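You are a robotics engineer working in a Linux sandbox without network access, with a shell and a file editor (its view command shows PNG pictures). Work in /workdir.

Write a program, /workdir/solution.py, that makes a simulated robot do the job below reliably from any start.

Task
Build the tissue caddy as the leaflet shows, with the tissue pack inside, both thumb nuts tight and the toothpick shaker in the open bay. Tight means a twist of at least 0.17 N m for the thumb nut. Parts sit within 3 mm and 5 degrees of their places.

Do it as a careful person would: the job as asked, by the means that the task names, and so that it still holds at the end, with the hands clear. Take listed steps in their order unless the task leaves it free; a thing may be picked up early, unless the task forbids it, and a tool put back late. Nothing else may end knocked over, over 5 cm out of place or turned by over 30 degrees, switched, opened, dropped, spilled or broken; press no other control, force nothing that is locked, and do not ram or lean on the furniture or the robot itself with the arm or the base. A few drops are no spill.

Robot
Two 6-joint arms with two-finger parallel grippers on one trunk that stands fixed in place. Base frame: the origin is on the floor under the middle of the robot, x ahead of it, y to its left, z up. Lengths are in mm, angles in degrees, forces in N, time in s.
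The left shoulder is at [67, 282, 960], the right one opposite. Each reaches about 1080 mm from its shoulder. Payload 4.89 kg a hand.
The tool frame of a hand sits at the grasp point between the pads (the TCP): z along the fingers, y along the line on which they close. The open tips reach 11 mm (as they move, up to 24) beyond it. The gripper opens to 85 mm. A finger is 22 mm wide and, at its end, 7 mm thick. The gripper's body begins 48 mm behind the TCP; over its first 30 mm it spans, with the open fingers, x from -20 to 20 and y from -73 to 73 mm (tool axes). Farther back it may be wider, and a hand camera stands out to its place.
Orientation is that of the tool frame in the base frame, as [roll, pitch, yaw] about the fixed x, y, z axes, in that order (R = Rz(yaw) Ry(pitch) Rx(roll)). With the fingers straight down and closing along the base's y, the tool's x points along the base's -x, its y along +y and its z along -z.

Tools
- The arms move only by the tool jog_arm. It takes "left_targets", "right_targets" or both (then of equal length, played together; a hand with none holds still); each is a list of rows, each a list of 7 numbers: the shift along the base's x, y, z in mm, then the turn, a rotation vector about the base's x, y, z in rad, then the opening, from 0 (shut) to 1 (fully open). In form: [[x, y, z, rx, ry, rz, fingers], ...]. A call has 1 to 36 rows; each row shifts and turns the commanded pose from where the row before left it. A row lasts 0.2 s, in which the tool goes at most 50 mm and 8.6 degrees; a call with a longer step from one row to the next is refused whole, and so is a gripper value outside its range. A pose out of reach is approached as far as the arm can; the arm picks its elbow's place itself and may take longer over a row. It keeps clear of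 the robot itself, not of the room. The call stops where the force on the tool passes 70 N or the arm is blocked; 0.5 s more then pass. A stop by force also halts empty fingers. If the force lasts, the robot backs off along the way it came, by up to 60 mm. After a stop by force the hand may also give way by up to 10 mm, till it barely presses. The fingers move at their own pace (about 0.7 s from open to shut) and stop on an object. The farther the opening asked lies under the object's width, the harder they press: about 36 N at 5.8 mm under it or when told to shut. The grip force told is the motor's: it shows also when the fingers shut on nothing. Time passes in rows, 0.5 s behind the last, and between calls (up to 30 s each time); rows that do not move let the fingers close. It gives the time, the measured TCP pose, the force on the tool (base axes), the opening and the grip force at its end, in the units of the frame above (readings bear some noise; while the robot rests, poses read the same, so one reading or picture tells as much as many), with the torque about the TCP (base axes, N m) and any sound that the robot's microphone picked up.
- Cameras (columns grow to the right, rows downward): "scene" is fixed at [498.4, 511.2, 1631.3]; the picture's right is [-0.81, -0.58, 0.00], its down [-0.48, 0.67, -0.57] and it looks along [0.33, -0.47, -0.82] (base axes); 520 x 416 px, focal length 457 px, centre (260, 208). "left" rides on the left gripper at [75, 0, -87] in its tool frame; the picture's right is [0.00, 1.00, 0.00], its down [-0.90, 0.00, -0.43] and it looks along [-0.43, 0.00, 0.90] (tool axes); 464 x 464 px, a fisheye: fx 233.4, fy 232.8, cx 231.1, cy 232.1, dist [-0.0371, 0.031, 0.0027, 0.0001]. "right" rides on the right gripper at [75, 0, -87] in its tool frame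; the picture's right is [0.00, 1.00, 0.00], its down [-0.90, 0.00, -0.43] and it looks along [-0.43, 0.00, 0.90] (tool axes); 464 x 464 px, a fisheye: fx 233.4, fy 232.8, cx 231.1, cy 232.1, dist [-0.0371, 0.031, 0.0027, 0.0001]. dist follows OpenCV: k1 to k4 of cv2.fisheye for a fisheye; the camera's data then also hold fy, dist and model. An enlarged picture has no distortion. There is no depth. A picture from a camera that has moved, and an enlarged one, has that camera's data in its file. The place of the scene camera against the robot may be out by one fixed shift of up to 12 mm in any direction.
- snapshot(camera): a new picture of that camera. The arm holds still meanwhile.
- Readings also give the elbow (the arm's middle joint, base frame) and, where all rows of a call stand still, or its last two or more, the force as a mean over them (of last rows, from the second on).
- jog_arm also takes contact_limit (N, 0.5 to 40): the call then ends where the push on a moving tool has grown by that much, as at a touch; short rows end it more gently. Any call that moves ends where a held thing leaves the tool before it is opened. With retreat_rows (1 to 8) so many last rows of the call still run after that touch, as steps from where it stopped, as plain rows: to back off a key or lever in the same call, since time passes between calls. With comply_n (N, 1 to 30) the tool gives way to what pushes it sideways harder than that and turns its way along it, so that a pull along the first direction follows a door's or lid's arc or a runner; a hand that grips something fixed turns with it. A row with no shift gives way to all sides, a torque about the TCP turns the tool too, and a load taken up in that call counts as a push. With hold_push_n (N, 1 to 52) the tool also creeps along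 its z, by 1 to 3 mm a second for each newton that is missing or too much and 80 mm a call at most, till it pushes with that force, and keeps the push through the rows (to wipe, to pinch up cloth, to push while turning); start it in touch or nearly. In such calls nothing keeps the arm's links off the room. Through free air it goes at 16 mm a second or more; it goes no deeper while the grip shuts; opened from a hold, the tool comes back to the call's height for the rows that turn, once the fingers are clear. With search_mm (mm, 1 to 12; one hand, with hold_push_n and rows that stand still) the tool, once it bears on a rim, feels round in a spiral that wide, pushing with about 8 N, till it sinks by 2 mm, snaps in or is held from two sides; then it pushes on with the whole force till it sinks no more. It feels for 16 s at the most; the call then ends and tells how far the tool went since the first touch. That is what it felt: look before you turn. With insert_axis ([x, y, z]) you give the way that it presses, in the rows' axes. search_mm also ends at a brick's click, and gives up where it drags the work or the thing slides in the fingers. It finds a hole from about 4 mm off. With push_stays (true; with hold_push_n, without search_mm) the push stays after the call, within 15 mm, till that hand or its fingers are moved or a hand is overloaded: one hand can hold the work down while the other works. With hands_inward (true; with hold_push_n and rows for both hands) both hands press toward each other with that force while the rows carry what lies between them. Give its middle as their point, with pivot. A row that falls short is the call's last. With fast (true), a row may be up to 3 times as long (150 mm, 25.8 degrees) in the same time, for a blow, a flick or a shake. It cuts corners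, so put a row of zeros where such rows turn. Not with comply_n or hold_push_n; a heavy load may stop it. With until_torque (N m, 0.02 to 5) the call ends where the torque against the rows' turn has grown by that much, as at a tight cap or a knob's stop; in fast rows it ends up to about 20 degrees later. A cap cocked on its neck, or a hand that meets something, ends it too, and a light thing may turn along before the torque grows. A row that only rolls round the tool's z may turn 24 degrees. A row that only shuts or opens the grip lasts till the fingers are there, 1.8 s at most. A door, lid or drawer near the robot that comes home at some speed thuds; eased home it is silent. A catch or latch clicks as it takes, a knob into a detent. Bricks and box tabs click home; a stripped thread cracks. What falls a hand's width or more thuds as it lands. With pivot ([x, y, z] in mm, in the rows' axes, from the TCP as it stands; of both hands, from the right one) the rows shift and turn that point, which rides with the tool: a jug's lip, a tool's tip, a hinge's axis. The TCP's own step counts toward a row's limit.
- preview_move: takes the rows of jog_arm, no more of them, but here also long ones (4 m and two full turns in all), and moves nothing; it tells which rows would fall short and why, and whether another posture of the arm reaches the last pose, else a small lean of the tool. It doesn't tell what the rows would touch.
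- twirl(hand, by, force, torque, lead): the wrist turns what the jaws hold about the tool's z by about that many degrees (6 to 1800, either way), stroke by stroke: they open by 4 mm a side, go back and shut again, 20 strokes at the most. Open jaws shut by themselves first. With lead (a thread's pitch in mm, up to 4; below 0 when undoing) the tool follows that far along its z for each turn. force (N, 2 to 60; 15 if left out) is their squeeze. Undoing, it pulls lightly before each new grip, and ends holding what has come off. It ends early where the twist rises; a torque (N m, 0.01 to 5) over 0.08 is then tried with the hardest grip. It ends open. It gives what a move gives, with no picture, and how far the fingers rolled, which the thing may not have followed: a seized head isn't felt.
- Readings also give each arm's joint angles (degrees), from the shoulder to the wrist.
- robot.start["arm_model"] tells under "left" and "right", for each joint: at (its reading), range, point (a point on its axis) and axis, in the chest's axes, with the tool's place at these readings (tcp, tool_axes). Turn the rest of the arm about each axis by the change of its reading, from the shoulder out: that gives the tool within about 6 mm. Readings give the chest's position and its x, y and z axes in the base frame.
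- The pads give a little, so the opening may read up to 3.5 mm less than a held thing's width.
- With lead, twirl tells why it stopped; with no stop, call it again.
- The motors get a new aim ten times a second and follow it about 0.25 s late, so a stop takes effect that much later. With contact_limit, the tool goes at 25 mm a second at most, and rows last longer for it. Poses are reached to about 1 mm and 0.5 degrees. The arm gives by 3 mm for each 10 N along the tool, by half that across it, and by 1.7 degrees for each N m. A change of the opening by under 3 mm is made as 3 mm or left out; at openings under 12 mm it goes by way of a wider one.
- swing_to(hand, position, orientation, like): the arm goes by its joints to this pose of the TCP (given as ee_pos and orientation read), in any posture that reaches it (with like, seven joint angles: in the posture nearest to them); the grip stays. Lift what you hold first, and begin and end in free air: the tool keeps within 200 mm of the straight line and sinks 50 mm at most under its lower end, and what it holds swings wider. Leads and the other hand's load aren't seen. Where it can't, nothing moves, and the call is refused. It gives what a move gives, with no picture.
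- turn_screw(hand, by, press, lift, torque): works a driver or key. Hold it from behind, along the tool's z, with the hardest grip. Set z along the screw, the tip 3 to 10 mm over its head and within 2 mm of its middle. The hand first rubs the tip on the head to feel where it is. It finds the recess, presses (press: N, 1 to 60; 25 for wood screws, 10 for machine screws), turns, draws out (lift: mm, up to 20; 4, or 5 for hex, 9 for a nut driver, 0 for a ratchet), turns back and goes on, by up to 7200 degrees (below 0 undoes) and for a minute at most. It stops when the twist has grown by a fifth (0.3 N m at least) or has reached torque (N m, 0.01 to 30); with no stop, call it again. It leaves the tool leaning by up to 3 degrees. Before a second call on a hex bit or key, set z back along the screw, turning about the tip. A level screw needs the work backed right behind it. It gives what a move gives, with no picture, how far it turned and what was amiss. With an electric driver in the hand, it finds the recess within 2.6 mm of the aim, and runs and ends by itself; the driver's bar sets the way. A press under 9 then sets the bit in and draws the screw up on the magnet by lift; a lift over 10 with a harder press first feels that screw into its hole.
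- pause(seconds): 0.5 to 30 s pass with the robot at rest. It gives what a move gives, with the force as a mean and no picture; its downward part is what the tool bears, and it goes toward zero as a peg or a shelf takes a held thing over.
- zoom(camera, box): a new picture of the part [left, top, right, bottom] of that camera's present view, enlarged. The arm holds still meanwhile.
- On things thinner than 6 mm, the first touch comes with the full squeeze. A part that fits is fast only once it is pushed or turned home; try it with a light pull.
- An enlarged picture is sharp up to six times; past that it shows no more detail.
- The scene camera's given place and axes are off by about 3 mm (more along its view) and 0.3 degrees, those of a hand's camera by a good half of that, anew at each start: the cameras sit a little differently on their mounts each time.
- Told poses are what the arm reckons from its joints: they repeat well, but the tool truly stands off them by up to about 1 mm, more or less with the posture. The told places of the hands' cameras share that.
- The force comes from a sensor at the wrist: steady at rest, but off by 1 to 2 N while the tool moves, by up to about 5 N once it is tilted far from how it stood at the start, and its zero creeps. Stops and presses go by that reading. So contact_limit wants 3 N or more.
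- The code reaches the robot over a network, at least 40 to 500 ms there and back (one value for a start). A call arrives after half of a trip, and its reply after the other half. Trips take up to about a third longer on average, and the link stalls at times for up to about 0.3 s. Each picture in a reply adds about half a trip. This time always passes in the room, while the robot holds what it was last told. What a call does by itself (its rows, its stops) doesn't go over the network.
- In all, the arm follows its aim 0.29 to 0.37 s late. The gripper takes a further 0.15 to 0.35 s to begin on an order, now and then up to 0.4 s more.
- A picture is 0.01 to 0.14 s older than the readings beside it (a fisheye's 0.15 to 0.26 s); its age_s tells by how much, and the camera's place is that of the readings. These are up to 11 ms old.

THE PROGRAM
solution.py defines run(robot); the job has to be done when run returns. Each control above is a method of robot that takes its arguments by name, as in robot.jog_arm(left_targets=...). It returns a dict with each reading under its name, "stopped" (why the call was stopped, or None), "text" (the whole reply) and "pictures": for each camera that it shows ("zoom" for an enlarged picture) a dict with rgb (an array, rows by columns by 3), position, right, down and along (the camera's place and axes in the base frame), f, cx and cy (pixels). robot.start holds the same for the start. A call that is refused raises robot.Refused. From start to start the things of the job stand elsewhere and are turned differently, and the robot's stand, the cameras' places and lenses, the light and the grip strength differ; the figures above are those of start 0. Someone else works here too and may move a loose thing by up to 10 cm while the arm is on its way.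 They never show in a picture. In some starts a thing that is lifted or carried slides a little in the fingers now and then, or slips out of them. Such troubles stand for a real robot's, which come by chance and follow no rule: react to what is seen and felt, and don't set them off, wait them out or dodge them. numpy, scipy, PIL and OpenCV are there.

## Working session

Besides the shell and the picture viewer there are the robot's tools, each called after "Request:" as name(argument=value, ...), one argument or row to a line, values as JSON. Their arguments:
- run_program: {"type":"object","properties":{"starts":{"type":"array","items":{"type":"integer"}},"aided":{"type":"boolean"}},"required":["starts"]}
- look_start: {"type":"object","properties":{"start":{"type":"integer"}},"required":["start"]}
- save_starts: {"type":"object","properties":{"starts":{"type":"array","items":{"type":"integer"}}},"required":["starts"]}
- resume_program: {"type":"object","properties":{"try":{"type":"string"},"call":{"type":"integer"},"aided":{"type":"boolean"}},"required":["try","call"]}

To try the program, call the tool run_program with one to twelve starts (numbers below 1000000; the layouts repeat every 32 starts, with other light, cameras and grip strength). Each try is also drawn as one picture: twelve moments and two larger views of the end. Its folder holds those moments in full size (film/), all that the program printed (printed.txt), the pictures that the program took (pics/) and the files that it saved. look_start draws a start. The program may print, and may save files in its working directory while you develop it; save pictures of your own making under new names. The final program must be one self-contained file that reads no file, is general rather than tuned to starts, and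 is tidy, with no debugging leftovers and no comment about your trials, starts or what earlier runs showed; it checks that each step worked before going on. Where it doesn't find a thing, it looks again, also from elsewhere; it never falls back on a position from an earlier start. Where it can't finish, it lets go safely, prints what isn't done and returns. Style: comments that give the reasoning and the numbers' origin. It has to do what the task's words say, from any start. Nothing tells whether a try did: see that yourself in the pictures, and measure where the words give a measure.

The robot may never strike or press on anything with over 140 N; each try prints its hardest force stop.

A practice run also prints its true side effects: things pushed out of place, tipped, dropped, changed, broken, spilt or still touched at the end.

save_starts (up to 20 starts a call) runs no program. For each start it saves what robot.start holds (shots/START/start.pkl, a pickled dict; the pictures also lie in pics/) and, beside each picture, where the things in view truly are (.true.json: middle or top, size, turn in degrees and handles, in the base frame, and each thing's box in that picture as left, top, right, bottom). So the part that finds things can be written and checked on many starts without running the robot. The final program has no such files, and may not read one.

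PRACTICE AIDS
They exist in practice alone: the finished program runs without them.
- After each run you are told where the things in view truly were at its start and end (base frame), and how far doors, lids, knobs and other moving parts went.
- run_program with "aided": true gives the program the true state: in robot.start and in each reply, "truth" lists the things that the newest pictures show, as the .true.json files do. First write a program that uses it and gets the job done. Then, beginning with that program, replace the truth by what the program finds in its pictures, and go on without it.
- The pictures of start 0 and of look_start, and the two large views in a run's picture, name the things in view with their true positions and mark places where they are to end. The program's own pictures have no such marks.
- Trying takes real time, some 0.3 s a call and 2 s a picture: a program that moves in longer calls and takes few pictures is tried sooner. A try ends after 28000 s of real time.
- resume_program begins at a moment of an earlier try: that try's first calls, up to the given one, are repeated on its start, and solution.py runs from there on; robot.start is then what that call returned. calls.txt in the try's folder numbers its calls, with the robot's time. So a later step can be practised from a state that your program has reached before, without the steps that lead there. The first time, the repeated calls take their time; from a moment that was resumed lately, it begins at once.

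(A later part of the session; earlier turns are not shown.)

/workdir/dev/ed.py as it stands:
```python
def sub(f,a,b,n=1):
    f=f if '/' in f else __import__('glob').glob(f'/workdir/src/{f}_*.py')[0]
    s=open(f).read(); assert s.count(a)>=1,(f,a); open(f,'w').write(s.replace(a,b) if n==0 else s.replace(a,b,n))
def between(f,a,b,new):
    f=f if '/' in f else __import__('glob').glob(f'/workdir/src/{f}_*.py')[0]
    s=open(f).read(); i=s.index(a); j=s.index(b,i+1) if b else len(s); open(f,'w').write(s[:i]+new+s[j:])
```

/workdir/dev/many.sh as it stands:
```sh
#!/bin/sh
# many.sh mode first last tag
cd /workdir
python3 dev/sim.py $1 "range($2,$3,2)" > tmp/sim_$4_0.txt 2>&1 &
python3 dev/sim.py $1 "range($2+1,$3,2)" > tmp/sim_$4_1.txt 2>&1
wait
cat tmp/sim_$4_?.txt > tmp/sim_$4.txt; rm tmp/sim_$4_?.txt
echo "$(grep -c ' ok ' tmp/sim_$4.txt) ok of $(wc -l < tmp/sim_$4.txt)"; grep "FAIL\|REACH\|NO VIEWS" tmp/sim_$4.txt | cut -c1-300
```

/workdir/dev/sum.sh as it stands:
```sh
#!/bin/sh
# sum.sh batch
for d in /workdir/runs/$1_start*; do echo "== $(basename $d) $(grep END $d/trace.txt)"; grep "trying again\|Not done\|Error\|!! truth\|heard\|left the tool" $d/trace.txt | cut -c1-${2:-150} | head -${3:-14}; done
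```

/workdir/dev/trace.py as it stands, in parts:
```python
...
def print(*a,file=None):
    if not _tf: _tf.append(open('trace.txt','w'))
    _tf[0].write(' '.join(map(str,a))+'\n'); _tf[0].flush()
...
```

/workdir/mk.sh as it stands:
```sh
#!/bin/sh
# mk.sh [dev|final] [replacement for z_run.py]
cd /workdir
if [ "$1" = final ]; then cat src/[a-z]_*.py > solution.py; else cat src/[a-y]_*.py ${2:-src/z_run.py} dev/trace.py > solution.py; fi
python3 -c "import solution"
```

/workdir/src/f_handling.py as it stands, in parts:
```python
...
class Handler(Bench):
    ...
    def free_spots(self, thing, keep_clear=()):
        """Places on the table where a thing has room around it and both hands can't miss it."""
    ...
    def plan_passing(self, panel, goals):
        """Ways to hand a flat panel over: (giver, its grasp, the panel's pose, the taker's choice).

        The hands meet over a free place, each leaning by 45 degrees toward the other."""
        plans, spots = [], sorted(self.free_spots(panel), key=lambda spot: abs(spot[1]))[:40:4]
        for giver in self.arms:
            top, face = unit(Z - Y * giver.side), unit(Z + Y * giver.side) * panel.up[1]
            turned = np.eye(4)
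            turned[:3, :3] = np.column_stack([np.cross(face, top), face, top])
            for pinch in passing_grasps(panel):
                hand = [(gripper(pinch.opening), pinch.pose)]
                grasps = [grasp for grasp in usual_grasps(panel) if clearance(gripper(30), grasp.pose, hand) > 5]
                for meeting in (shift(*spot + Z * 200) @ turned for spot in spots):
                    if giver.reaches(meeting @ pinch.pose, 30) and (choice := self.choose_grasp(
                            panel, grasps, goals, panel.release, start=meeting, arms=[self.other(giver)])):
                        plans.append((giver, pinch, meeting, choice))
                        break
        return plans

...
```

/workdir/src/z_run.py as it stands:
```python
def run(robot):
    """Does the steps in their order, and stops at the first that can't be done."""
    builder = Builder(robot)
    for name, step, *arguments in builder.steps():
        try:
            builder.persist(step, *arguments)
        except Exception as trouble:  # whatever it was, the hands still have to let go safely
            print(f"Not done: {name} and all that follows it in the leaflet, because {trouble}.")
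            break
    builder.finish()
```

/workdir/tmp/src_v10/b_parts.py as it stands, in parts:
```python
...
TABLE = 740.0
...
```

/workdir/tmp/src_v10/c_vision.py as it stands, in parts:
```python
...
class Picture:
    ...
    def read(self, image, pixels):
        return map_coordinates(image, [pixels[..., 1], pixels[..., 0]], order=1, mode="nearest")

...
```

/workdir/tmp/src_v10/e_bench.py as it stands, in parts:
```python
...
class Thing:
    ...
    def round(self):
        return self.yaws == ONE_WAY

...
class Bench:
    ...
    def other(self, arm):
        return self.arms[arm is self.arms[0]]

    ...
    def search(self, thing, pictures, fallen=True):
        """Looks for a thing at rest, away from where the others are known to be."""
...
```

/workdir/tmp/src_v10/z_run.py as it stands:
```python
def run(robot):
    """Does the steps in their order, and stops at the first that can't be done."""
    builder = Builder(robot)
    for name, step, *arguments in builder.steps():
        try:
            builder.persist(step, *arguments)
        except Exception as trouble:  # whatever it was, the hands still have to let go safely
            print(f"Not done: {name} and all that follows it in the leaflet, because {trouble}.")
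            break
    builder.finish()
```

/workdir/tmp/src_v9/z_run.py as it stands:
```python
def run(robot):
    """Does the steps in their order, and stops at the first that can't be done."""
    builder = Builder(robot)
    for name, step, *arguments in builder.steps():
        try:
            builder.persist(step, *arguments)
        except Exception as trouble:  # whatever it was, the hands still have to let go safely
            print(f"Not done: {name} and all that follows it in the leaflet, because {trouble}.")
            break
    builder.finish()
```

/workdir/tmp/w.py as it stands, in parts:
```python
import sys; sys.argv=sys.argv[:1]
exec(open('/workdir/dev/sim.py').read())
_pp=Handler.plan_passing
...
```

```bash
cd /workdir && cat > tmp/e.py <<'EOF'
import sys; sys.path.insert(0,'/workdir/dev')
from ed import *
sub('f','''        The hands meet over a free place, each leaning by 45 degrees toward the other."""
        plans, spots = [], sorted(self.free_spots(panel), key=lambda spot: abs(spot[1]))[:40:4]
''','''        The hands meet over a free place if they reach one, each leaning by 45 degrees toward the other."""
        plans, spots = [], sorted(self.free_spots(panel), key=lambda spot: abs(spot[1]))[:40:4]
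        spots += [np.array([self.edge + x, y, TABLE]) for x in (190, 130) for y in (0, -120, 120)]
''')
EOF
python3 tmp/e.py; (python3 dev/sim.py d "[414,488]" > tmp/s0.txt 2>&1 & python3 dev/sim.py d "[478,508]" > tmp/s1.txt 2>&1; wait); cat tmp/s0.txt tmp/s1.txt | cut -c1-330; (dev/many.sh d 600 728 d2 > tmp/out_d2.txt 2>&1 &) ; echo started
```

```text
d 414 30 ok 21s 244 | aside shaker; dropped long panel at [878.6 235.9 742.5] up [0. 1. 0.]; aside thumb nut; aside thumb nut
d 488 8 ok 11s 215 | aside shaker; dropped long panel at [843.1 380.  742.5] up [0. 1. 0.]
d 478 30 ok 21s 257 | aside shaker; dropped cross panel at [823.9 137.4 742.5] up [0. 1. 0.]; aside cross panel; aside thumb nut; aside thumb nut
d 508 28 ok 26s 276 | aside shaker; aside thumb nut; aside thumb nut; dropped cross panel at [876.4  86.2 742.5] up [0. 1. 0.]; aside cross panel; aside thumb nut
started
```

```bash
cd /workdir && ./mk.sh dev && wc -l solution.py
```

```text
2177 solution.py
```

Request:
run_program(
  starts=[31,29,287,285,286,284,288,289,290,291],
  aided=true,
)

```text
start 31: the program ran to its end; ended at 1370 s after 419 calls; force stops 0; side effects: none; picture: runs/048_start31/film.png
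truly, at the start (base frame, mm): caddy frame middle [864.0, -64.0, 787.0], turned -103.0 degrees; cross panel middle [908.0, 118.0, 779.0], turned -11.0 degrees; cross panel middle [925.0, 213.0, 779.0], turned -11.0 degrees; cross panel middle [937.0, 275.0, 779.0], turned -11.0 degrees; long panel middle [943.0, 307.0, 779.0], turned -11.0 degrees; long panel middle [920.0, 181.0, 779.0], turned -11.0 degrees; short panel middle [914.0, 150.0, 779.0], turned -11.0 degrees; short panel middle [931.0, 244.0, 779.0], turned -11.0 degrees; tissue pack middle [732.0, -321.0, 765.0], turned -99.0 degrees; slotted lid middle [931.0, -338.0, 756.0], turned -64.0 degrees; toothpick shaker middle [996.0, -118.0, 783.0], turned -7.0 degrees; thumb nut middle [711.0, -71.0, 747.0], turned -43.0 degrees; thumb nut middle [1010.0, -60.0, 747.0], turned 162.0 degrees; lid rest middle [931.0, -338.0, 746.0], turned -64.0 degrees; panel stand middle [925.0, 213.0, 753.0], turned -101.0 degrees
truly, at the end (base frame, mm): caddy frame middle [777.0, 59.0, 787.0], turned -70.0 degrees; cross panel middle [793.0, 16.0, 787.0], turned 20.0 degrees; cross panel middle [742.0, 158.0, 787.0], turned 20.0 degrees; cross panel middle [813.0, -40.0, 787.0], turned 20.0 degrees; long panel middle [729.0, 73.0, 787.0], turned -70.0 degrees; long panel middle [804.0, 100.0, 787.0], turned -70.0 degrees; short panel middle [765.0, -25.0, 787.0], turned -70.0 degrees; short panel middle [840.0, 2.0, 787.0], turned -70.0 degrees; tissue pack middle [767.0, 87.0, 781.0], turned -70.0 degrees; slotted lid middle [767.0, 87.0, 822.0], turned -70.0 degrees; toothpick shaker middle [802.0, -11.0, 799.0], turned 59.0 degrees; thumb nut middle [703.0, 144.0, 833.0], turned 57.0 degrees; thumb nut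 middle [829.0, 30.0, 833.0], turned -103.0 degrees

start 29: the program ran to its end; ended at 973 s after 366 calls; force stops 0; side effects: none; picture: runs/048_start29/film.png
truly, at the start (base frame, mm): caddy frame middle [744.0, -116.0, 787.0], turned 11.0 degrees; cross panel middle [921.0, 102.0, 779.0], turned 3.0 degrees; cross panel middle [917.0, 198.0, 779.0], turned 3.0 degrees; cross panel middle [914.0, 262.0, 779.0], turned 3.0 degrees; long panel middle [913.0, 294.0, 779.0], turned 3.0 degrees; long panel middle [918.0, 166.0, 779.0], turned 3.0 degrees; short panel middle [920.0, 134.0, 779.0], turned 3.0 degrees; short panel middle [916.0, 230.0, 779.0], turned 3.0 degrees; tissue pack middle [738.0, -315.0, 765.0], turned -100.0 degrees; slotted lid middle [905.0, -356.0, 756.0], turned -91.0 degrees; toothpick shaker middle [717.0, 145.0, 783.0], turned -122.0 degrees; thumb nut middle [765.0, 70.0, 747.0], turned 155.0 degrees; thumb nut middle [642.0, -245.0, 747.0], turned -43.0 degrees; panel stand middle [917.0, 198.0, 753.0], turned -87.0 degrees
truly, at the end (base frame, mm): caddy frame middle [726.0, -96.0, 787.0], turned 58.0 degrees; cross panel middle [750.0, -59.0, 787.0], turned -32.0 degrees; cross panel middle [670.0, -185.0, 787.0], turned -32.0 degrees; cross panel middle [783.0, -8.0, 787.0], turned -32.0 degrees; long panel middle [744.0, -143.0, 787.0], turned 58.0 degrees; long panel middle [677.0, -101.0, 787.0], turned 58.0 degrees; short panel middle [801.0, -54.0, 787.0], turned 58.0 degrees; short panel middle [732.0, -11.0, 787.0], turned 58.0 degrees; tissue pack middle [710.0, -122.0, 781.0], turned -122.0 degrees; slotted lid middle [711.0, -121.0, 822.0], turned 58.0 degrees; toothpick shaker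 middle [766.0, -33.0, 799.0], turned -55.0 degrees; thumb nut middle [716.0, -37.0, 833.0], turned -127.0 degrees; thumb nut middle [705.0, -206.0, 833.0], turned 52.0 degrees

start 287: the program ran to its end; ended at 1166 s after 399 calls; force stops 0; side effects: none; picture: runs/048_start287/film.png
truly, at the start (base frame, mm): caddy frame middle [864.0, -64.0, 787.0], turned -103.0 degrees; cross panel middle [908.0, 118.0, 779.0], turned -11.0 degrees; cross panel middle [925.0, 213.0, 779.0], turned -11.0 degrees; cross panel middle [937.0, 275.0, 779.0], turned -11.0 degrees; long panel middle [943.0, 307.0, 779.0], turned -11.0 degrees; long panel middle [920.0, 181.0, 779.0], turned -11.0 degrees; short panel middle [914.0, 150.0, 779.0], turned -11.0 degrees; short panel middle [931.0, 244.0, 779.0], turned -11.0 degrees; tissue pack middle [732.0, -321.0, 765.0], turned -99.0 degrees; slotted lid middle [931.0, -338.0, 756.0], turned -64.0 degrees; toothpick shaker middle [996.0, -118.0, 783.0], turned -7.0 degrees; thumb nut middle [711.0, -71.0, 747.0], turned -43.0 degrees; thumb nut middle [1010.0, -60.0, 747.0], turned 162.0 degrees; lid rest middle [931.0, -338.0, 746.0], turned -64.0 degrees
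truly, at the end (base frame, mm): caddy frame middle [775.0, 57.0, 787.0], turned -71.0 degrees; cross panel middle [790.0, 15.0, 787.0], turned 19.0 degrees; cross panel middle [741.0, 157.0, 787.0], turned 19.0 degrees; cross panel middle [811.0, -41.0, 787.0], turned 19.0 degrees; long panel middle [727.0, 73.0, 787.0], turned -71.0 degrees; long panel middle [803.0, 99.0, 787.0], turned -71.0 degrees; short panel middle [762.0, -27.0, 787.0], turned -71.0 degrees; short panel middle [838.0, 1.0, 787.0], turned -71.0 degrees; tissue pack middle [765.0, 87.0, 781.0], turned -71.0 degrees; slotted lid middle [764.0, 86.0, 822.0], turned -71.0 degrees; toothpick shaker middle [800.0, -13.0, 799.0], turned 64.0 degrees; thumb nut middle [703.0, 143.0, 833.0], turned 87.0 degrees; thumb nut middle [828.0, 28.0, 833.0], turned -91.0 degrees

start 285: the program ran to its end; ended at 981 s after 355 calls; force stops 0; side effects: none; picture: runs/048_start285/film.png
truly, at the start (base frame, mm): caddy frame middle [744.0, -116.0, 787.0], turned 11.0 degrees; cross panel middle [921.0, 102.0, 779.0], turned 3.0 degrees; cross panel middle [917.0, 198.0, 779.0], turned 3.0 degrees; cross panel middle [914.0, 262.0, 779.0], turned 3.0 degrees; long panel middle [913.0, 294.0, 779.0], turned 3.0 degrees; long panel middle [918.0, 166.0, 779.0], turned 3.0 degrees; short panel middle [920.0, 134.0, 779.0], turned 3.0 degrees; short panel middle [916.0, 230.0, 779.0], turned 3.0 degrees; tissue pack middle [738.0, -315.0, 765.0], turned -100.0 degrees; slotted lid middle [905.0, -356.0, 756.0], turned -91.0 degrees; toothpick shaker middle [717.0, 145.0, 783.0], turned -122.0 degrees; thumb nut middle [765.0, 70.0, 747.0], turned 155.0 degrees; thumb nut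 middle [642.0, -245.0, 747.0], turned -43.0 degrees; panel stand middle [917.0, 198.0, 753.0], turned -87.0 degrees; lid rest middle [905.0, -356.0, 746.0], turned -91.0 degrees
truly, at the end (base frame, mm): caddy frame middle [725.0, -99.0, 787.0], turned 56.0 degrees; cross panel middle [751.0, -61.0, 787.0], turned -34.0 degrees; cross panel middle [667.0, -186.0, 787.0], turned -33.0 degrees; cross panel middle [783.0, -11.0, 787.0], turned -34.0 degrees; long panel middle [742.0, -145.0, 787.0], turned 56.0 degrees; long panel middle [675.0, -101.0, 787.0], turned 56.0 degrees; short panel middle [799.0, -59.0, 787.0], turned 56.0 degrees; short panel middle [733.0, -14.0, 787.0], turned 56.0 degrees; tissue pack middle [708.0, -124.0, 781.0], turned -123.0 degrees; slotted lid middle [709.0, -124.0, 822.0], turned 56.0 degrees; toothpick shaker middle [767.0, -36.0, 799.0], turned -64.0 degrees; thumb nut middle [716.0, -39.0, 833.0], turned -75.0 degrees; thumb nut middle [700.0, -208.0, 833.0], turned 61.0 degrees

start 286: the program ran to its end; ended at 1250 s after 428 calls; force stops 0; side effects: none; picture: runs/048_start286/film.png
truly, at the start (base frame, mm): caddy frame middle [877.0, -24.0, 787.0], turned -92.0 degrees; cross panel middle [728.0, 176.0, 779.0], turned -28.0 degrees; cross panel middle [773.0, 260.0, 779.0], turned -28.0 degrees; cross panel middle [803.0, 317.0, 779.0], turned -28.0 degrees; long panel middle [818.0, 345.0, 779.0], turned -28.0 degrees; long panel middle [758.0, 232.0, 779.0], turned -28.0 degrees; short panel middle [743.0, 204.0, 779.0], turned -28.0 degrees; short panel middle [788.0, 289.0, 779.0], turned -28.0 degrees; tissue pack middle [744.0, -296.0, 765.0], turned 167.0 degrees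; slotted lid middle [889.0, -294.0, 756.0], turned -89.0 degrees; toothpick shaker middle [753.0, -69.0, 783.0], turned 8.0 degrees; thumb nut middle [1009.0, 174.0, 747.0], turned -91.0 degrees; thumb nut middle [971.0, -111.0, 747.0], turned -90.0 degrees; panel stand middle [773.0, 260.0, 753.0], turned -118.0 degrees; lid rest middle [889.0, -294.0, 746.0], turned -89.0 degrees
truly, at the end (base frame, mm): caddy frame middle [754.0, -14.0, 787.0], turned -92.0 degrees; cross panel middle [750.0, -119.0, 787.0], turned -2.0 degrees; cross panel middle [754.0, -59.0, 787.0], turned -2.0 degrees; cross panel middle [759.0, 90.0, 787.0], turned -2.0 degrees; long panel middle [716.0, 17.0, 787.0], turned -92.0 degrees; long panel middle [795.0, 13.0, 787.0], turned -92.0 degrees; short panel middle [711.0, -88.0, 787.0], turned -92.0 degrees; short panel middle [791.0, -90.0, 787.0], turned -92.0 degrees; tissue pack middle [756.0, 16.0, 781.0], turned -92.0 degrees; slotted lid middle [755.0, 17.0, 822.0], turned 88.0 degrees; toothpick shaker middle [752.0, -88.0, 799.0], turned 132.0 degrees; thumb nut middle [719.0, 92.0, 833.0], turned 33.0 degrees; thumb nut middle [793.0, -61.0, 833.0], turned -42.0 degrees; panel stand middle [773.0, 260.0, 753.0], turned -118.0 degrees

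start 284: the program ran to its end; ended at 1385 s after 439 calls; force stops 0; side effects: none; picture: runs/048_start284/film.png
truly, at the start (base frame, mm): caddy frame middle [930.0, -23.0, 787.0], turned 98.0 degrees; cross panel middle [809.0, 146.0, 779.0], turned -13.0 degrees; cross panel middle [831.0, 240.0, 779.0], turned -13.0 degrees; cross panel middle [845.0, 302.0, 779.0], turned -13.0 degrees; long panel middle [852.0, 333.0, 779.0], turned -13.0 degrees; long panel middle [824.0, 209.0, 779.0], turned -13.0 degrees; short panel middle [816.0, 177.0, 779.0], turned -13.0 degrees; short panel middle [838.0, 271.0, 779.0], turned -13.0 degrees; tissue pack middle [826.0, -259.0, 765.0], turned 55.0 degrees; slotted lid middle [953.0, -299.0, 756.0], turned -88.0 degrees; toothpick shaker middle [812.0, -89.0, 783.0], turned -153.0 degrees; thumb nut middle [782.0, -17.0, 747.0], turned -145.0 degrees; thumb nut middle [742.0, 42.0, 747.0], turned 94.0 degrees; panel stand middle [831.0, 240.0, 753.0], turned -103.0 degrees; lid rest middle [953.0, -299.0, 746.0], turned -88.0 degrees
truly, at the end (base frame, mm): caddy frame middle [759.0, -16.0, 787.0], turned 92.0 degrees; cross panel middle [758.0, 29.0, 787.0], turned 2.0 degrees; cross panel middle [763.0, -121.0, 787.0], turned 2.0 degrees; cross panel middle [756.0, 89.0, 787.0], turned 2.0 degrees; long panel middle [721.0, -48.0, 787.0], turned -88.0 degrees; long panel middle [800.0, -44.0, 787.0], turned -88.0 degrees; short panel middle [796.0, 60.0, 787.0], turned -88.0 degrees; short panel middle [717.0, 56.0, 787.0], turned -88.0 degrees; tissue pack middle [760.0, -46.0, 781.0], turned 92.0 degrees; slotted lid middle [761.0, -46.0, 822.0], turned 92.0 degrees; toothpick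 shaker middle [757.0, 59.0, 799.0], turned -128.0 degrees; thumb nut middle [803.0, -119.0, 833.0], turned -78.0 degrees; thumb nut middle [717.0, 27.0, 833.0], turned -150.0 degrees; panel stand middle [830.0, 238.0, 753.0], turned -103.0 degrees

start 288: the program ran to its end; ended at 1249 s after 383 calls; force stops 0; side effects: none; picture: runs/048_start288/film.png
truly, at the start (base frame, mm): caddy frame middle [848.0, 42.0, 787.0], turned -98.0 degrees; cross panel middle [905.0, 253.0, 779.0], turned 13.0 degrees; cross panel middle [884.0, 346.0, 779.0], turned 13.0 degrees; cross panel middle [870.0, 409.0, 779.0], turned 13.0 degrees; long panel middle [863.0, 440.0, 779.0], turned 13.0 degrees; long panel middle [891.0, 315.0, 779.0], turned 13.0 degrees; short panel middle [898.0, 284.0, 779.0], turned 13.0 degrees; short panel middle [877.0, 378.0, 779.0], turned 13.0 degrees; tissue pack middle [686.0, -110.0, 765.0], turned -141.0 degrees; slotted lid middle [875.0, -266.0, 756.0], turned -62.0 degrees; toothpick shaker middle [1000.0, 28.0, 783.0], turned 18.0 degrees; thumb nut middle [711.0, 244.0, 747.0], turned -73.0 degrees; thumb nut middle [946.0, -32.0, 747.0], turned -94.0 degrees; panel stand middle [884.0, 346.0, 753.0], turned -77.0 degrees; lid rest middle [875.0, -266.0, 746.0], turned -62.0 degrees
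truly, at the end (base frame, mm): caddy frame middle [783.0, 53.0, 787.0], turned -75.0 degrees; cross panel middle [795.0, 10.0, 787.0], turned 15.0 degrees; cross panel middle [755.0, 154.0, 787.0], turned 15.0 degrees; cross panel middle [811.0, -48.0, 787.0], turned 15.0 degrees; long panel middle [814.0, 94.0, 787.0], turned -75.0 degrees; long panel middle [736.0, 72.0, 787.0], turned -75.0 degrees; short panel middle [764.0, -29.0, 787.0], turned -75.0 degrees; short panel middle [841.0, -8.0, 787.0], turned -75.0 degrees; tissue pack middle [775.0, 82.0, 781.0], turned -75.0 degrees; slotted lid middle [775.0, 83.0, 822.0], turned 105.0 degrees; toothpick shaker middle [803.0, -19.0, 799.0], turned 43.0 degrees; thumb nut middle [716.0, 144.0, 833.0], turned 50.0 degrees; thumb nut middle [833.0, 21.0, 833.0], turned -45.0 degrees; panel stand middle [884.0, 347.0, 753.0], turned -77.0 degrees

start 289: the program ran to its end; ended at 1154 s after 418 calls; force stops 0; side effects: none; picture: runs/048_start289/film.png
truly, at the start (base frame, mm): caddy frame middle [879.0, -28.0, 787.0], turned -86.0 degrees; cross panel middle [871.0, 187.0, 779.0], turned -24.0 degrees; cross panel middle [910.0, 275.0, 779.0], turned -24.0 degrees; cross panel middle [936.0, 333.0, 779.0], turned -24.0 degrees; long panel middle [949.0, 362.0, 779.0], turned -24.0 degrees; long panel middle [897.0, 246.0, 779.0], turned -24.0 degrees; short panel middle [884.0, 216.0, 779.0], turned -24.0 degrees; short panel middle [923.0, 304.0, 779.0], turned -24.0 degrees; tissue pack middle [787.0, -246.0, 765.0], turned -93.0 degrees; slotted lid middle [933.0, -326.0, 756.0], turned -58.0 degrees; toothpick shaker middle [751.0, -19.0, 783.0], turned 64.0 degrees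; thumb nut middle [689.0, 90.0, 747.0], turned -146.0 degrees; thumb nut middle [985.0, 17.0, 747.0], turned 95.0 degrees; lid rest middle [933.0, -326.0, 746.0], turned -58.0 degrees; panel stand middle [910.0, 275.0, 753.0], turned -114.0 degrees
truly, at the end (base frame, mm): caddy frame middle [771.0, -8.0, 787.0], turned -109.0 degrees; cross panel middle [757.0, -51.0, 787.0], turned -19.0 degrees; cross panel middle [806.0, 91.0, 787.0], turned -19.0 degrees; cross panel middle [737.0, -108.0, 787.0], turned -19.0 degrees; long panel middle [819.0, 8.0, 787.0], turned -109.0 degrees; long panel middle [743.0, 34.0, 787.0], turned 71.0 degrees; short panel middle [709.0, -65.0, 787.0], turned -109.0 degrees; short panel middle [784.0, -92.0, 787.0], turned -109.0 degrees; tissue pack middle [780.0, 21.0, 781.0], turned -109.0 degrees; slotted lid middle [780.0, 21.0, 822.0], turned 71.0 degrees; toothpick shaker middle [746.0, -78.0, 799.0], turned 143.0 degrees; thumb nut middle [767.0, 104.0, 833.0], turned -32.0 degrees; thumb nut middle [793.0, -64.0, 833.0], turned -149.0 degrees

start 290: the program ran to its end; ended at 1109 s after 378 calls; force stops 0; side effects: none; picture: runs/048_start290/film.png
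truly, at the start (base frame, mm): caddy frame middle [840.0, -125.0, 787.0], turned 2.0 degrees; cross panel middle [866.0, 124.0, 779.0], turned 5.0 degrees; cross panel middle [857.0, 219.0, 779.0], turned 5.0 degrees; cross panel middle [851.0, 283.0, 779.0], turned 5.0 degrees; long panel middle [848.0, 315.0, 779.0], turned 5.0 degrees; long panel middle [860.0, 187.0, 779.0], turned 5.0 degrees; short panel middle [863.0, 156.0, 779.0], turned 5.0 degrees; short panel middle [854.0, 251.0, 779.0], turned 5.0 degrees; tissue pack middle [717.0, -331.0, 765.0], turned 147.0 degrees; slotted lid middle [850.0, -369.0, 756.0], turned -90.0 degrees; toothpick shaker middle [669.0, 266.0, 783.0], turned 66.0 degrees; thumb nut middle [685.0, -93.0, 747.0], turned 150.0 degrees; thumb nut middle [679.0, -149.0, 747.0], turned -26.0 degrees; lid rest middle [850.0, -369.0, 746.0], turned -90.0 degrees
truly, at the end (base frame, mm): caddy frame middle [744.0, 4.0, 787.0], turned 3.0 degrees; cross panel middle [789.0, 6.0, 787.0], turned -87.0 degrees; cross panel middle [639.0, -2.0, 787.0], turned -87.0 degrees; cross panel middle [849.0, 9.0, 787.0], turned -87.0 degrees; long panel middle [717.0, -37.0, 787.0], turned 3.0 degrees; long panel middle [713.0, 43.0, 787.0], turned 3.0 degrees; short panel middle [821.0, -32.0, 787.0], turned 3.0 degrees; short panel middle [817.0, 47.0, 787.0], turned 3.0 degrees; tissue pack middle [714.0, 4.0, 781.0], turned -177.0 degrees; slotted lid middle [714.0, 2.0, 822.0], turned 3.0 degrees; toothpick shaker middle [820.0, 7.0, 799.0], turned 60.0 degrees; thumb nut middle [787.0, 46.0, 833.0], turned -14.0 degrees; thumb nut middle [641.0, -41.0, 833.0], turned 102.0 degrees; lid rest middle [850.0, -369.0, 746.0], turned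 -90.0 degrees

start 291: the program ran to its end; ended at 1164 s after 377 calls; force stops 0; side effects: none; picture: runs/048_start291/film.png
truly, at the start (base frame, mm): caddy frame middle [861.0, -48.0, 787.0], turned -90.0 degrees; cross panel middle [889.0, 132.0, 779.0], turned -16.0 degrees; cross panel middle [914.0, 225.0, 779.0], turned -16.0 degrees; cross panel middle [932.0, 286.0, 779.0], turned -16.0 degrees; long panel middle [940.0, 317.0, 779.0], turned -16.0 degrees; long panel middle [906.0, 194.0, 779.0], turned -16.0 degrees; short panel middle [897.0, 163.0, 779.0], turned -16.0 degrees; short panel middle [923.0, 256.0, 779.0], turned -16.0 degrees; tissue pack middle [734.0, -257.0, 765.0], turned -127.0 degrees; slotted lid middle [895.0, -273.0, 756.0], turned -88.0 degrees; toothpick shaker middle [698.0, 126.0, 783.0], turned 93.0 degrees; thumb nut middle [742.0, -52.0, 747.0], turned 128.0 degrees; thumb nut middle [750.0, -156.0, 747.0], turned 8.0 degrees; lid rest middle [895.0, -273.0, 746.0], turned -88.0 degrees
truly, at the end (base frame, mm): caddy frame middle [760.0, 56.0, 787.0], turned -42.0 degrees; cross panel middle [794.0, 26.0, 787.0], turned 48.0 degrees; cross panel middle [683.0, 127.0, 787.0], turned 48.0 degrees; cross panel middle [838.0, -14.0, 787.0], turned 47.0 degrees; long panel middle [711.0, 47.0, 787.0], turned -42.0 degrees; long panel middle [765.0, 106.0, 787.0], turned -42.0 degrees; short panel middle [788.0, -24.0, 787.0], turned -43.0 degrees; short panel middle [842.0, 35.0, 787.0], turned -42.0 degrees; tissue pack middle [738.0, 78.0, 781.0], turned 138.0 degrees; slotted lid middle [738.0, 76.0, 822.0], turned -42.0 degrees; toothpick shaker middle [816.0, 5.0, 799.0], turned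 58.0 degrees; thumb nut middle [820.0, 55.0, 833.0], turned 134.0 degrees; thumb nut middle [656.0, 97.0, 833.0], turned 97.0 degrees
```

```bash
cd /workdir && cp tmp/final_045.py solution.py; dev/sum.sh 048 170 12; cat tmp/out_d2.txt; cat tmp/fin.py | head -40
```

```text
== 048_start284 END [439 1385s] 115 pictures, cpu 46
trying again: the thread doesn't take the thumb nut
      !! truth cross panel [756.  89. 787.] yaw 2.0 tilt 0 off [-7.12  0.77  0.25] 3
      !! truth short panel [796.  60. 787.] yaw -88.0 tilt 0 off [-6.83  2.15  0.25] 3
== 048_start285 END [355 981s] 91 pictures, cpu 30
== 048_start286 END [428 1250s] 112 pictures, cpu 50
== 048_start287 END [399 1166s] 104 pictures, cpu 67
== 048_start288 END [383 1249s] 98 pictures, cpu 35
      !! truth cross panel [794.  10. 879.] yaw 16.0 tilt 0 off [  0.67  -1.16 -12.65] -0
      !! truth cross panel [812. -47. 886.] yaw 17.0 tilt 0 off [ 0.18 -0.46 -6.28] 0
== 048_start289 END [418 1154s] 111 pictures, cpu 52
== 048_start29 END [366 973s] 93 pictures, cpu 31
== 048_start290 END [378 1109s] 97 pictures, cpu 32
      !! truth cross panel [639.   4. 880.] yaw -88.0 tilt 0 off [  0.23   0.85 -12.23] -0
      !! truth shaker [815.   7. 894.] yaw 58.0 tilt 0 off [ -1.5  -0.  -10.4] 0
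== 048_start291 END [377 1164s] 98 pictures, cpu 35
== 048_start31 END [419 1370s] 111 pictures, cpu 76
trying again: there is no way to move the thumb nut
import numpy as np
# frame (x,y,yaw); then cross, long, short (x,y,yaw), pack, lid, shaker, nuts, from the runs' true end places
E={22:((750,15,14),[(852,41,-76),(648,-11,-76),(794,25,-76)],[(731,-31,14),(711,46,14)],[(833,-6,14),(814,72,14)],(720,7,-166),(721,7,-166),(824,33),[(784,65),(657,-49)]),
23:((778,-22,71),[(813,77,-19),(745,-122,-19),(794,20,-19)],[(807,-64,-109),(731,-38,-109)],[(841,35,71),(765,62,71)],(768,-52,71),(769,-52,-109),(803,48),[(783,-135),(755,33)]),
24:((768,-17,-107),[(756,-61,-16),(799,83,-17),(739,-118,-17)],[(738,22,-107),(815,-1,-107)],[(709,-77,-107),(785,-100,-107)],(777,12,74),(777,12,74),(747,-90),[(760,95),(794,-72)]),
25:((759,10,107),[(791,-90,17),(747,53,17),(728,110,17)],[(730,-31,-73),(806,-7,-73)],[(776,94,-73),(699,69,-73)],(767,-20,-73),(769,-19,-73),(738,80),[(708,41),(828,-79)]),
26:((782,45,-88),[(785,-59,2),(779,150,2),(784,0,2)],[(741,74,-88),(821,76,-88)],[(744,-32,-88),(824,-28,-88)],(781,75,-88),(781,76,92),(784,-30),[(823,1),(739,149)]),
27:((744,-71,48),[(775,-39,-42),(674,-149,-42),(816,6,-43)],[(754,-121,48),(694,-66,48)],[(825,-43,48),(765,10,48)],(724,-94,-132),(725,-94,-132),(796,-16),[(703,-176),(745,-11)]),
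28:((771,-19,82),[(778,25,-8),(756,-123,-8),(786,85,-8)],[(727,-44,-98)],[(821,49,-98),(742,62,-98)],(768,-50,82),(767,-49,82),(782,55),[(737,31),(796,-129)]),
29:((725,-99,57),[(669,-188,-32),(749,-61,-33),(782,-11,-32)],[(675,-104,57),(743,-147,57)],[(799,-58,57),(732,-15,58)],(709,-125,-122),(710,-125,58),(765,-36),[(716,-40),(702,-210)]),
30:((776,-23,-114),[(733,-120,-24),(819,73,-24),(758,-65,-24)],[(752,20,66),(825,-12,66)],[(781,-108,-114),(709,-75,-114)],(788,3,-114),(788,4,66),(744,-92),[(782,89),(793,-81)]),
31:((777,58,-71),[(792,16,19),(742,157,19),(812,-40,19)],[(729,74,-71),(805,100,-71)],[(764,-25,-71),(839,1,-71)],(768,87,-72),(767,87,-70),(801,-11),[(704,144),(829,29)])}
SE=dict(cross=[(-105,0),(45,0),(105,0)],long=[(-30,40),(-30,-40)],short=[(75,40),(75,-40)],pack=[(-30,0)],lid=[(-30,0)],shaker=[(75,0)],nut=[(-105,-40),(45,40)])
for s,(f,c,l,sh,p,lid,k,n) in E.items():
    out={};ang=0
    for name,items in zip(SE,(c,l,sh,[p],[lid],[k],n)):
        for it in items:
            z=(complex(*it[:2])-complex(*f[:2]))/np.exp(1j*np.radians(f[2]))
            out[name]=max(out.get(name,0),min(abs(z-complex(*q)) for q in SE[name]))
            if len(it)>2: ang=max(ang,abs((it[2]-f[2]+45)%90-45))
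    print(s,{a:round(float(b),1) for a,b in out.items()},'deg',ang)
```

```bash
cd /workdir && grep -n "no way to move" -B42 -A30 runs/048_start31/trace.txt | grep -v "best \|  fit " | cut -c1-230
```

```text
197-   [273 668s] settled [ 0.25 -0.05 -0.25  0.03 -0.22  0.16]
198-    [274 674s] jog_arm >> stopped in row 24 (right hand): TOUCH
199-  [274 674s] lower right 32.0 -> 25.3 right [735.3, 74.0, 842.3] [-179.8, -0.1, 108.7] F [0.2, 0.2, 1.2] T [0.03, 0.03, 0.06] w 35.9 25.0
200-  [275 675s] opening 46.0 right [735.3, 74.1, 842.3] [-179.9, -0.1, 108.7] F [0.5, 0.2, 0.3] T [-0.05, 0.08, 0.02] w 46.4 0.1
202-   MISFIT lid [-0.12 -0.08 -0.17]
203-[278 679s] fit_nut thumb nut 
204-[278 679s] stand_up thumb nut
205-   grasp thumb nut   33.0   right [711.92 -69.87 765.7 ] (21.937655269556043, array([-0.,  0.,  0.])) goal (703.07,142.30,826.00) yaw 19.01 tilt 0.00
207-  [283 694s] opening 16.0 right [710.6, -70.2, 765.9] [-180.0, -0.1, -158.1] F [0.2, -0.3, 0.1] T [0.04, 0.05, -0.01] w 22.9 23.8
210-   [289 709s] settled [-0.2  -0.29 -0.19  0.4   0.    0.13]
211-    [290 711s] jog_arm >> stopped in row 8 (right hand): TOUCH
212-  [290 711s] lower right 17.0 -> 11.8 right [704.7, 142.8, 860.3] [-179.6, 0.0, -8.0] F [0.0, -0.6, 0.9] T [-0.02, 0.05, 0.02] w 22.9 24.7
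213-  [292 722s] PULL right [705.0, 143.0, 860.0] [-179.8, -0.2, 80.1] F [1.4, -1.0, -4.7] T [0.0, 0.11, -0.03] w 22.9 24.3
214-  [294 725s] opening 38.0 right [704.8, 142.9, 857.7] [-179.9, -0.2, 80.2] F [0.3, 0.3, 0.1] T [-0.05, 0.04, -0.02] w 38.4 0.1
215-[295 727s] tighten thumb nut
217-  [298 735s] opening 33.0 right [704.7, 143.0, 883.0] [-180.0, -0.1, -148.1] F [0.2, -0.4, 0.2] T [0.05, 0.03, 0.0] w 33.2 0.0
218-    [300 804s] twirl >> fingers rolled: 1050.0 | strokes: 7
219-  [301 806s] opening 33.0 right [704.1, 144.3, 853.6] [179.9, -0.1, 62.3] F [0.2, 0.1, 0.5] T [-0.02, 0.03, -0.01] w 34.0 0.1
220-    [303 879s] twirl >> fingers rolled: 848.0 | strokes: 7 | stopped: the twist at the wrist rose to the torque asked for
221-  [304 881s] opening 33.0 right [703.1, 143.8, 852.6] [180.0, 0.7, 122.5] F [0.3, 0.2, 0.2] T [-0.06, 0.03, -0.03] w 34.0 0.1
222-[305 882s] fit_nut thumb nut 
223-[305 882s] stand_up thumb nut
224-[305 882s] set_aside thumb nut
225-   grasp thumb nut   33.0   right [1011.1   -59.28  765.7 ] (20.158590274645295, array([-0.,  0.,  0.])) goal (828.77,26.95,826.00) yaw -10.99 tilt 0.00
226-   grasp thumb nut   33.0   right [1011.1   -59.28  765.7 ] (50.15859027464529, array([-0.,  0.,  0.])) goal (828.77,26.95,826.00) yaw -40.99 tilt 0.00
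227-   grasp thumb nut   33.0   right [1011.1   -59.28  765.7 ] (-9.841409725354705, array([-0.,  0.,  0.])) goal (828.77,26.95,826.00) yaw 19.01 tilt 0.00
228-   grasp thumb nut   33.0   right [1011.1   -59.28  765.7 ] (20.158590274645295, array([-0.,  0.,  0.])) goal (828.77,26.95,826.00) yaw -10.99 tilt 0.00
229-   grasp thumb nut   33.0   right [1011.1   -59.28  765.7 ] (50.15859027464529, array([-0.,  0.,  0.])) goal (828.77,26.95,826.00) yaw -40.99 tilt 0.00
230-   grasp thumb nut   33.0   right [1011.1   -59.28  765.7 ] (-9.841409725354705, array([-0.,  0.,  0.])) goal (828.77,26.95,826.00) yaw 19.01 tilt 0.00
231-   grasp thumb nut   33.0   right [1011.1   -59.28  765.7 ] (20.158590274645295, array([-0.,  0.,  0.])) goal (828.77,26.95,826.00) yaw -10.99 tilt 0.00
232-   grasp thumb nut   33.0   right [1011.1   -59.28  765.7 ] (50.15859027464529, array([-0.,  0.,  0.])) goal (828.77,26.95,826.00) yaw -40.99 tilt 0.00
233-   grasp thumb nut   33.0   right [1011.1   -59.28  765.7 ] (-9.841409725354705, array([-0.,  0.,  0.])) goal (828.77,26.95,826.00) yaw 19.01 tilt 0.00
234-   grasp thumb nut   right [996.72 -56.79 767.45] (170.15859027466846, array([ -6.5 , -37.44,   0.  ])) goal (838.50,-160.00,740.00) yaw -9.84 tilt 0.00
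236-  [311 911s] opening 16.0 right [996.7, -56.9, 768.7] [179.8, -38.3, -9.8] F [-1.0, 0.8, 2.2] T [-0.07, 0.13, -0.07] w 22.9 24.8
238-  [313 914s] opening 38.0 right [996.7, -57.0, 768.7] [179.8, -38.3, -9.8] F [-0.8, 0.6, 2.2] T [-0.06, 0.16, -0.06] w 37.6 0.1
239:trying again: there is no way to move the thumb nut
240-[314 915s] recover 
241-[315 918s] find_again frame
244-   found (775.51,57.53,740.00) yaw -71.08 tilt 0.00
245-[320 935s] find_again thumb nut
249-   examined True (1011.13,-58.46,740.00) yaw -146.37 tilt 0.00 p 87
250-   found (1011.13,-58.46,740.00) yaw -146.37 tilt 0.00
251-[331 972s] fit_nut thumb nut 
252-[331 972s] stand_up thumb nut
253-[331 972s] set_aside thumb nut
254-   grasp thumb nut   33.0   right [1011.13  -58.46  765.7 ] (3.6332310993618226, array([-0., -0.,  0.])) goal (827.94,27.93,826.00) yaw -131.08 tilt 0.00
255-   grasp thumb nut   33.0   right [1011.13  -58.46  765.7 ] (33.63323109936181, array([-0., -0.,  0.])) goal (827.94,27.93,826.00) yaw -161.08 tilt 0.00
256-   grasp thumb nut   33.0   right [1011.13  -58.46  765.7 ] (-26.3667689006382, array([-0., -0.,  0.])) goal (827.94,27.93,826.00) yaw -101.08 tilt 0.00
257-   grasp thumb nut   33.0   right [1011.13  -58.46  765.7 ] (3.6332310993618226, array([-0., -0.,  0.])) goal (827.94,27.93,826.00) yaw -131.08 tilt 0.00
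258-   grasp thumb nut   33.0   right [1011.13  -58.46  765.7 ] (33.63323109936181, array([-0., -0.,  0.])) goal (827.94,27.93,826.00) yaw -161.08 tilt 0.00
259-   grasp thumb nut   33.0   right [1011.13  -58.46  765.7 ] (-26.3667689006382, array([-0., -0.,  0.])) goal (827.94,27.93,826.00) yaw -101.08 tilt 0.00
260-   grasp thumb nut   33.0   right [1011.13  -58.46  765.7 ] (3.6332310993618226, array([-0., -0.,  0.])) goal (827.94,27.93,826.00) yaw -131.08 tilt 0.00
261-   grasp thumb nut   33.0   right [1011.13  -58.46  765.7 ] (33.63323109936181, array([-0., -0.,  0.])) goal (827.94,27.93,826.00) yaw -161.08 tilt 0.00
262-   grasp thumb nut   33.0   right [1011.13  -58.46  765.7 ] (-26.3667689006382, array([-0., -0.,  0.])) goal (827.94,27.93,826.00) yaw -101.08 tilt 0.00
263-   grasp thumb nut   right [996.82 -55.58 767.45] (168.63323109937812, array([ -7.49, -37.25,   0.  ])) goal (838.50,-160.00,740.00) yaw -146.37 tilt 0.00
265-  [336 999s] opening 16.0 right [997.2, -55.9, 767.6] [179.5, -37.9, -11.3] F [-0.8, 0.4, 1.5] T [-0.06, 0.06, -0.03] w 22.9 25.0
267-  [338 1002s] opening 38.0 right [997.2, -55.9, 767.6] [179.5, -37.9, -11.3] F [-1.0, 0.6, 1.8] T [-0.07, 0.08, -0.04] w 37.6 0.0
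268-   grasp thumb nut   33.0   right [1011.24  -58.54  765.7 ] (3.6332310993618226, array([-0., -0.,  0.])) goal (827.94,27.93,826.00) yaw -131.08 tilt 0.00
269-   grasp thumb nut   33.0   right [1011.24  -58.54  765.7 ] (33.63323109936181, array([-0., -0.,  0.])) goal (827.94,27.93,826.00) yaw -161.08 tilt 0.00
```

```bash
cd /workdir && sed -n '234,240p;263,330p' runs/048_start31/trace.txt | grep -v "33.0   right" | cut -c1-200
```

```text
   grasp thumb nut   right [996.72 -56.79 767.45] (170.15859027466846, array([ -6.5 , -37.44,   0.  ])) goal (838.50,-160.00,740.00) yaw -9.84 tilt 0.00
      best brass36 p[81] 1.00 n28 d [-0.4  -0.5   0.23 -0.   -0.   -0.07]
  [311 911s] opening 16.0 right [996.7, -56.9, 768.7] [179.8, -38.3, -9.8] F [-1.0, 0.8, 2.2] T [-0.07, 0.13, -0.07] w 22.9 24.8
      best brass31 p[82] 0.33 n14 d [ 0.26  1.19  0.    0.   -0.    0.07]
  [313 914s] opening 38.0 right [996.7, -57.0, 768.7] [179.8, -38.3, -9.8] F [-0.8, 0.6, 2.2] T [-0.06, 0.16, -0.06] w 37.6 0.1
trying again: there is no way to move the thumb nut
[314 915s] recover 
   grasp thumb nut   right [996.82 -55.58 767.45] (168.63323109937812, array([ -7.49, -37.25,   0.  ])) goal (838.50,-160.00,740.00) yaw -146.37 tilt 0.00
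      best brass36 p[90] 1.00 n28 d [ 0.11 -0.09  0.19 -0.   -0.    0.01]
  [336 999s] opening 16.0 right [997.2, -55.9, 767.6] [179.5, -37.9, -11.3] F [-0.8, 0.4, 1.5] T [-0.06, 0.06, -0.03] w 22.9 25.0
      best brass31 p[91] 0.30 n12 d [1.05 0.4  0.   0.   0.   0.  ]
  [338 1002s] opening 38.0 right [997.2, -55.9, 767.6] [179.5, -37.9, -11.3] F [-1.0, 0.6, 1.8] T [-0.07, 0.08, -0.04] w 37.6 0.0
   grasp thumb nut   right [996.94 -55.67 767.45] (168.63323109937812, array([ -7.49, -37.25,   0.  ])) goal (838.50,-160.00,740.00) yaw -146.37 tilt 0.00
      best brass36 p[92] 1.00 n28 d [ 0.41  0.65  0.14 -0.   -0.    0.15]
  [344 1024s] opening 16.0 right [997.4, -54.6, 767.3] [-179.9, -37.9, -11.2] F [-1.1, 0.9, 1.7] T [-0.1, 0.08, -0.08] w 22.9 24.8
      best brass31 p[93] 0.36 n15 d [1.18 1.21 0.   0.   0.   0.02]
  [346 1027s] opening 38.0 right [997.4, -54.7, 767.3] [-179.9, -37.9, -11.2] F [-0.8, 0.6, 2.0] T [-0.07, 0.12, -0.07] w 37.6 0.1
   grasp thumb nut   right [997.35 -55.02 767.45] (168.63323109937812, array([ -7.49, -37.25,   0.  ])) goal (838.50,-160.00,740.00) yaw -146.37 tilt 0.00
      best brass36 p[94] 1.00 n28 d [ 0.2   1.52  0.21 -0.   -0.    0.2 ]
  [352 1050s] opening 16.0 right [997.7, -53.2, 767.8] [179.7, -38.2, -11.4] F [-1.2, 0.9, 2.0] T [-0.08, 0.05, -0.07] w 22.9 25.3
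      best brass31 p[95] 0.38 n16 d [ 0.22  0.89  0.   -0.   -0.   -0.12]
    [357 1063s] jog_arm >> stopped in row 10 (right hand): TOUCH
  [357 1063s] lower right 29.0 -> 25.8 right [824.6, -157.1, 767.6] [179.9, -38.7, -11.4] F [-0.9, 0.7, 2.2] T [-0.12, 0.07, -0.08] w 22.9 25.2
  [358 1065s] opening 38.0 right [824.7, -157.0, 767.7] [179.8, -38.2, -11.4] F [-1.1, 0.6, 1.5] T [-0.06, 0.04, -0.03] w 37.6 0.1
[360 1068s] find_again thumb nut
      best dull brass36 p[96, 97] 0.89 n50 d [ 0.3   1.2  -0.3  -0.   -0.   -6.09]
      best dull brass36 p[96, 97] 0.00 n0 d [ 0.  0.  0. -0.  0.  0.]
      best dull brass36 p[96, 97] 0.89 n50 d [ 0.59  1.23 -0.73  0.18 -1.2  -3.54]
      best dull brass36 p[96, 97] 0.00 n0 d [ 0.  0.  0. -0.  0.  0.]
      best dull brass36 p[96, 97] 0.89 n50 d [-0.    0.   -0.32  0.   -0.    1.22]
   examined True (838.78,-159.09,740.00) yaw -159.98 tilt 0.00 p 98
   found (838.78,-159.09,740.00) yaw -159.98 tilt 0.00
[370 1105s] stand_up thumb nut
      best brass36 p[101] 1.00 n28 d [-0.04  0.03  0.29  0.   -0.   -0.14]
  [375 1123s] opening 16.0 right [839.0, -158.9, 765.4] [179.7, -0.2, -160.1] F [-0.2, -0.3, 0.4] T [0.02, -0.04, 0.01] w 22.9 24.8
      best brass31 p[102] 0.93 n28 d [-0.19  0.93  0.01  0.   -0.    0.05]
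      best brass12 p[103] 0.77 n17 d [-0.35  0.42  0.    0.    0.    0.  ]
   [381 1137s] settled [ 0.07 -0.08  0.01  0.2  -0.1   0.05]
    [382 1140s] jog_arm >> stopped in row 8 (right hand): TOUCH
  [382 1140s] lower right 17.0 -> 11.7 right [828.0, 28.8, 859.7] [-179.8, 0.1, -18.5] F [-0.3, -0.3, 0.7] T [-0.09, 0.04, 0.01] w 22.9 25.1
  [384 1150s] PULL right [827.8, 29.3, 858.9] [179.7, 0.0, 69.8] F [-0.4, 0.7, -5.3] T [0.03, -0.05, 0.02] w 22.5 23.5
  [386 1154s] opening 38.0 right [827.2, 28.9, 856.4] [179.8, 0.0, 69.8] F [0.1, 0.2, 0.2] T [-0.06, -0.01, 0.02] w 38.4 0.0
[387 1155s] tighten thumb nut
      best brass36 p[104] 0.93 n26 d [2.39 1.72 0.   0.   0.   0.4 ]
  [390 1163s] opening 33.0 right [827.9, 29.4, 883.9] [-179.7, 0.0, -158.4] F [0.3, 0.0, -0.1] T [0.01, 0.06, 0.01] w 33.6 0.1
    [392 1231s] twirl >> fingers rolled: 1050.0 | strokes: 7
  [393 1233s] opening 33.0 right [828.9, 29.1, 855.2] [179.4, 0.2, 52.2] F [0.5, 0.1, 0.3] T [-0.01, 0.08, -0.01] w 34.4 0.1
    [395 1307s] twirl >> fingers rolled: 848.0 | strokes: 7 | stopped: the twist at the wrist rose to the torque asked for
  [396 1309s] opening 33.0 right [829.9, 29.4, 852.0] [-179.9, -0.3, 99.1] F [0.1, 0.2, 0.3] T [-0.04, 0.01, 0.04] w 34.0 0.1
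[397 1310s] fit shaker 
[397 1310s] stand_up shaker
   grasp shaker   47.0   right [ 991.18 -121.55  820.36] (43.25518638143924, array([ 13.7 , -14.57,   0.  ])) goal (799.48,-13.00,756.00) yaw 78.92 tilt 0.00
      best green103 p[105] 0.87 n54 d [-1.46 -2.12  0.44 -0.01 -0.02  7.14]
  [402 1325s] opening 33.0 right [989.7, -123.5, 821.0] [-179.7, 19.9, -136.7] F [0.5, 0.9, 1.8] T [-0.24, 0.11, -0.01] w 39.7 24.3
      best green103 p[106] 0.81 n50 d [-0.27  0.4   0.   -0.   -0.   -0.93]
      best green103 p[108, 107] 0.86 n102 d [-1.69 -0.49  2.19 -0.    1.12  0.  ]
```

```bash
cd /workdir && python3 - <<'EOF'
import re,glob,numpy as np,collections
from scipy.spatial.transform import Rotation as R
D=collections.defaultdict(list)
for f in sorted(glob.glob('runs/0[34]*_start*/trace.txt')):
    L=open(f).read().split('\n')
    for a,b in zip(L,L[1:]):
        m=re.search(r'opening ([\d.-]+) \w+ \[.*?\] \[(.*?)\]',a); n=re.search(r'best (\w+?)(\d+) p\[\d+\] ([\d.]+) n(\d+)',b)
        if m and n and float(m[1]) in (16,33,49,29,9,-2):
            z=R.from_euler('xyz',eval(m[2]),degrees=True).as_matrix()[2,2]
            D[n[1]+n[2],int(round(np.degrees(np.arccos(-z))/10))*10].append(float(n[3]))
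for k in sorted(D): v=np.array(D[k]); print(k,len(v),'min',v.min(),'median',np.median(v),'under .45:',(v<.45).sum())
EOF
cat tmp/out_d2.txt
```

```text
<stdin>:10: RuntimeWarning: invalid value encountered in arccos
Traceback (most recent call last):
  File "<stdin>", line 10, in <module>
ValueError: cannot convert float NaN to integer
```

```bash
cd /workdir && cat > tmp/t.py <<'EOF'
import re,glob,numpy as np,collections
from scipy.spatial.transform import Rotation as R
D=collections.defaultdict(list)
for f in sorted(glob.glob('runs/0[34]*_start*/trace.txt')):
    L=open(f).read().split('\n')
    for a,b in zip(L,L[1:]):
        m=re.search(r'opening ([\d.-]+) \w+ \[.*?\] \[(.*?)\]',a); n=re.search(r'best (\w+?)(\d+) p\[\d+\] ([\d.]+) n(\d+)',b)
        if m and n and float(m[1]) in (16,33,49,29,9,-2):
            z=R.from_euler('xyz',eval(m[2]),degrees=True).as_matrix()[2,2]
            D[n[1]+n[2],int(round(np.degrees(np.arccos(min(1,-z)))/10))*10].append(float(n[3]))
for k in sorted(D): v=np.array(D[k]); print(k,len(v),'min',v.min(),'median',np.median(v),'under .45:',(v<.45).sum())
EOF
python3 tmp/t.py; cat tmp/out_d2.txt; cat tmp/sim_d2_*.txt | wc -l
```

```text
('blue131', 0) 138 min 0.4 median 0.57 under .45: 13
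('blue131', 10) 5 min 0.49 median 0.57 under .45: 0
('brass31', 0) 199 min 0.0 median 0.9 under .45: 8
('brass31', 10) 7 min 0.6 median 0.77 under .45: 0
('brass31', 20) 15 min 0.77 median 0.93 under .45: 0
('brass31', 30) 10 min 0.1 median 0.42 under .45: 6
('brass31', 40) 13 min 0.0 median 0.3 under .45: 13
('green103', 0) 104 min 0.45 median 0.74 under .45: 0
('green103', 10) 3 min 0.75 median 0.77 under .45: 0
('green103', 20) 3 min 0.73 median 0.81 under .45: 0
('green103', 30) 2 min 0.75 median 0.75 under .45: 0
('green103', 40) 4 min 0.7 median 0.72 under .45: 0
('pine152', 0) 155 min 0.77 median 0.97 under .45: 0
('pine152', 10) 1 min 0.93 median 0.93 under .45: 0
('pine78', 0) 159 min 0.29 median 0.72 under .45: 8
('pine78', 10) 7 min 0.22 median 0.64 under .45: 1
('pine92', 0) 233 min 0.66 median 0.9 under .45: 0
('pine92', 10) 6 min 0.66 median 0.795 under .45: 0
('walnut194', 0) 73 min 0.6 median 0.91 under .45: 0
('walnut194', 10) 4 min 0.8 median 0.88 under .45: 0
('walnut273', 0) 112 min 0.6 median 0.935 under .45: 0
('walnut273', 10) 5 min 0.77 median 0.91 under .45: 0
82
```

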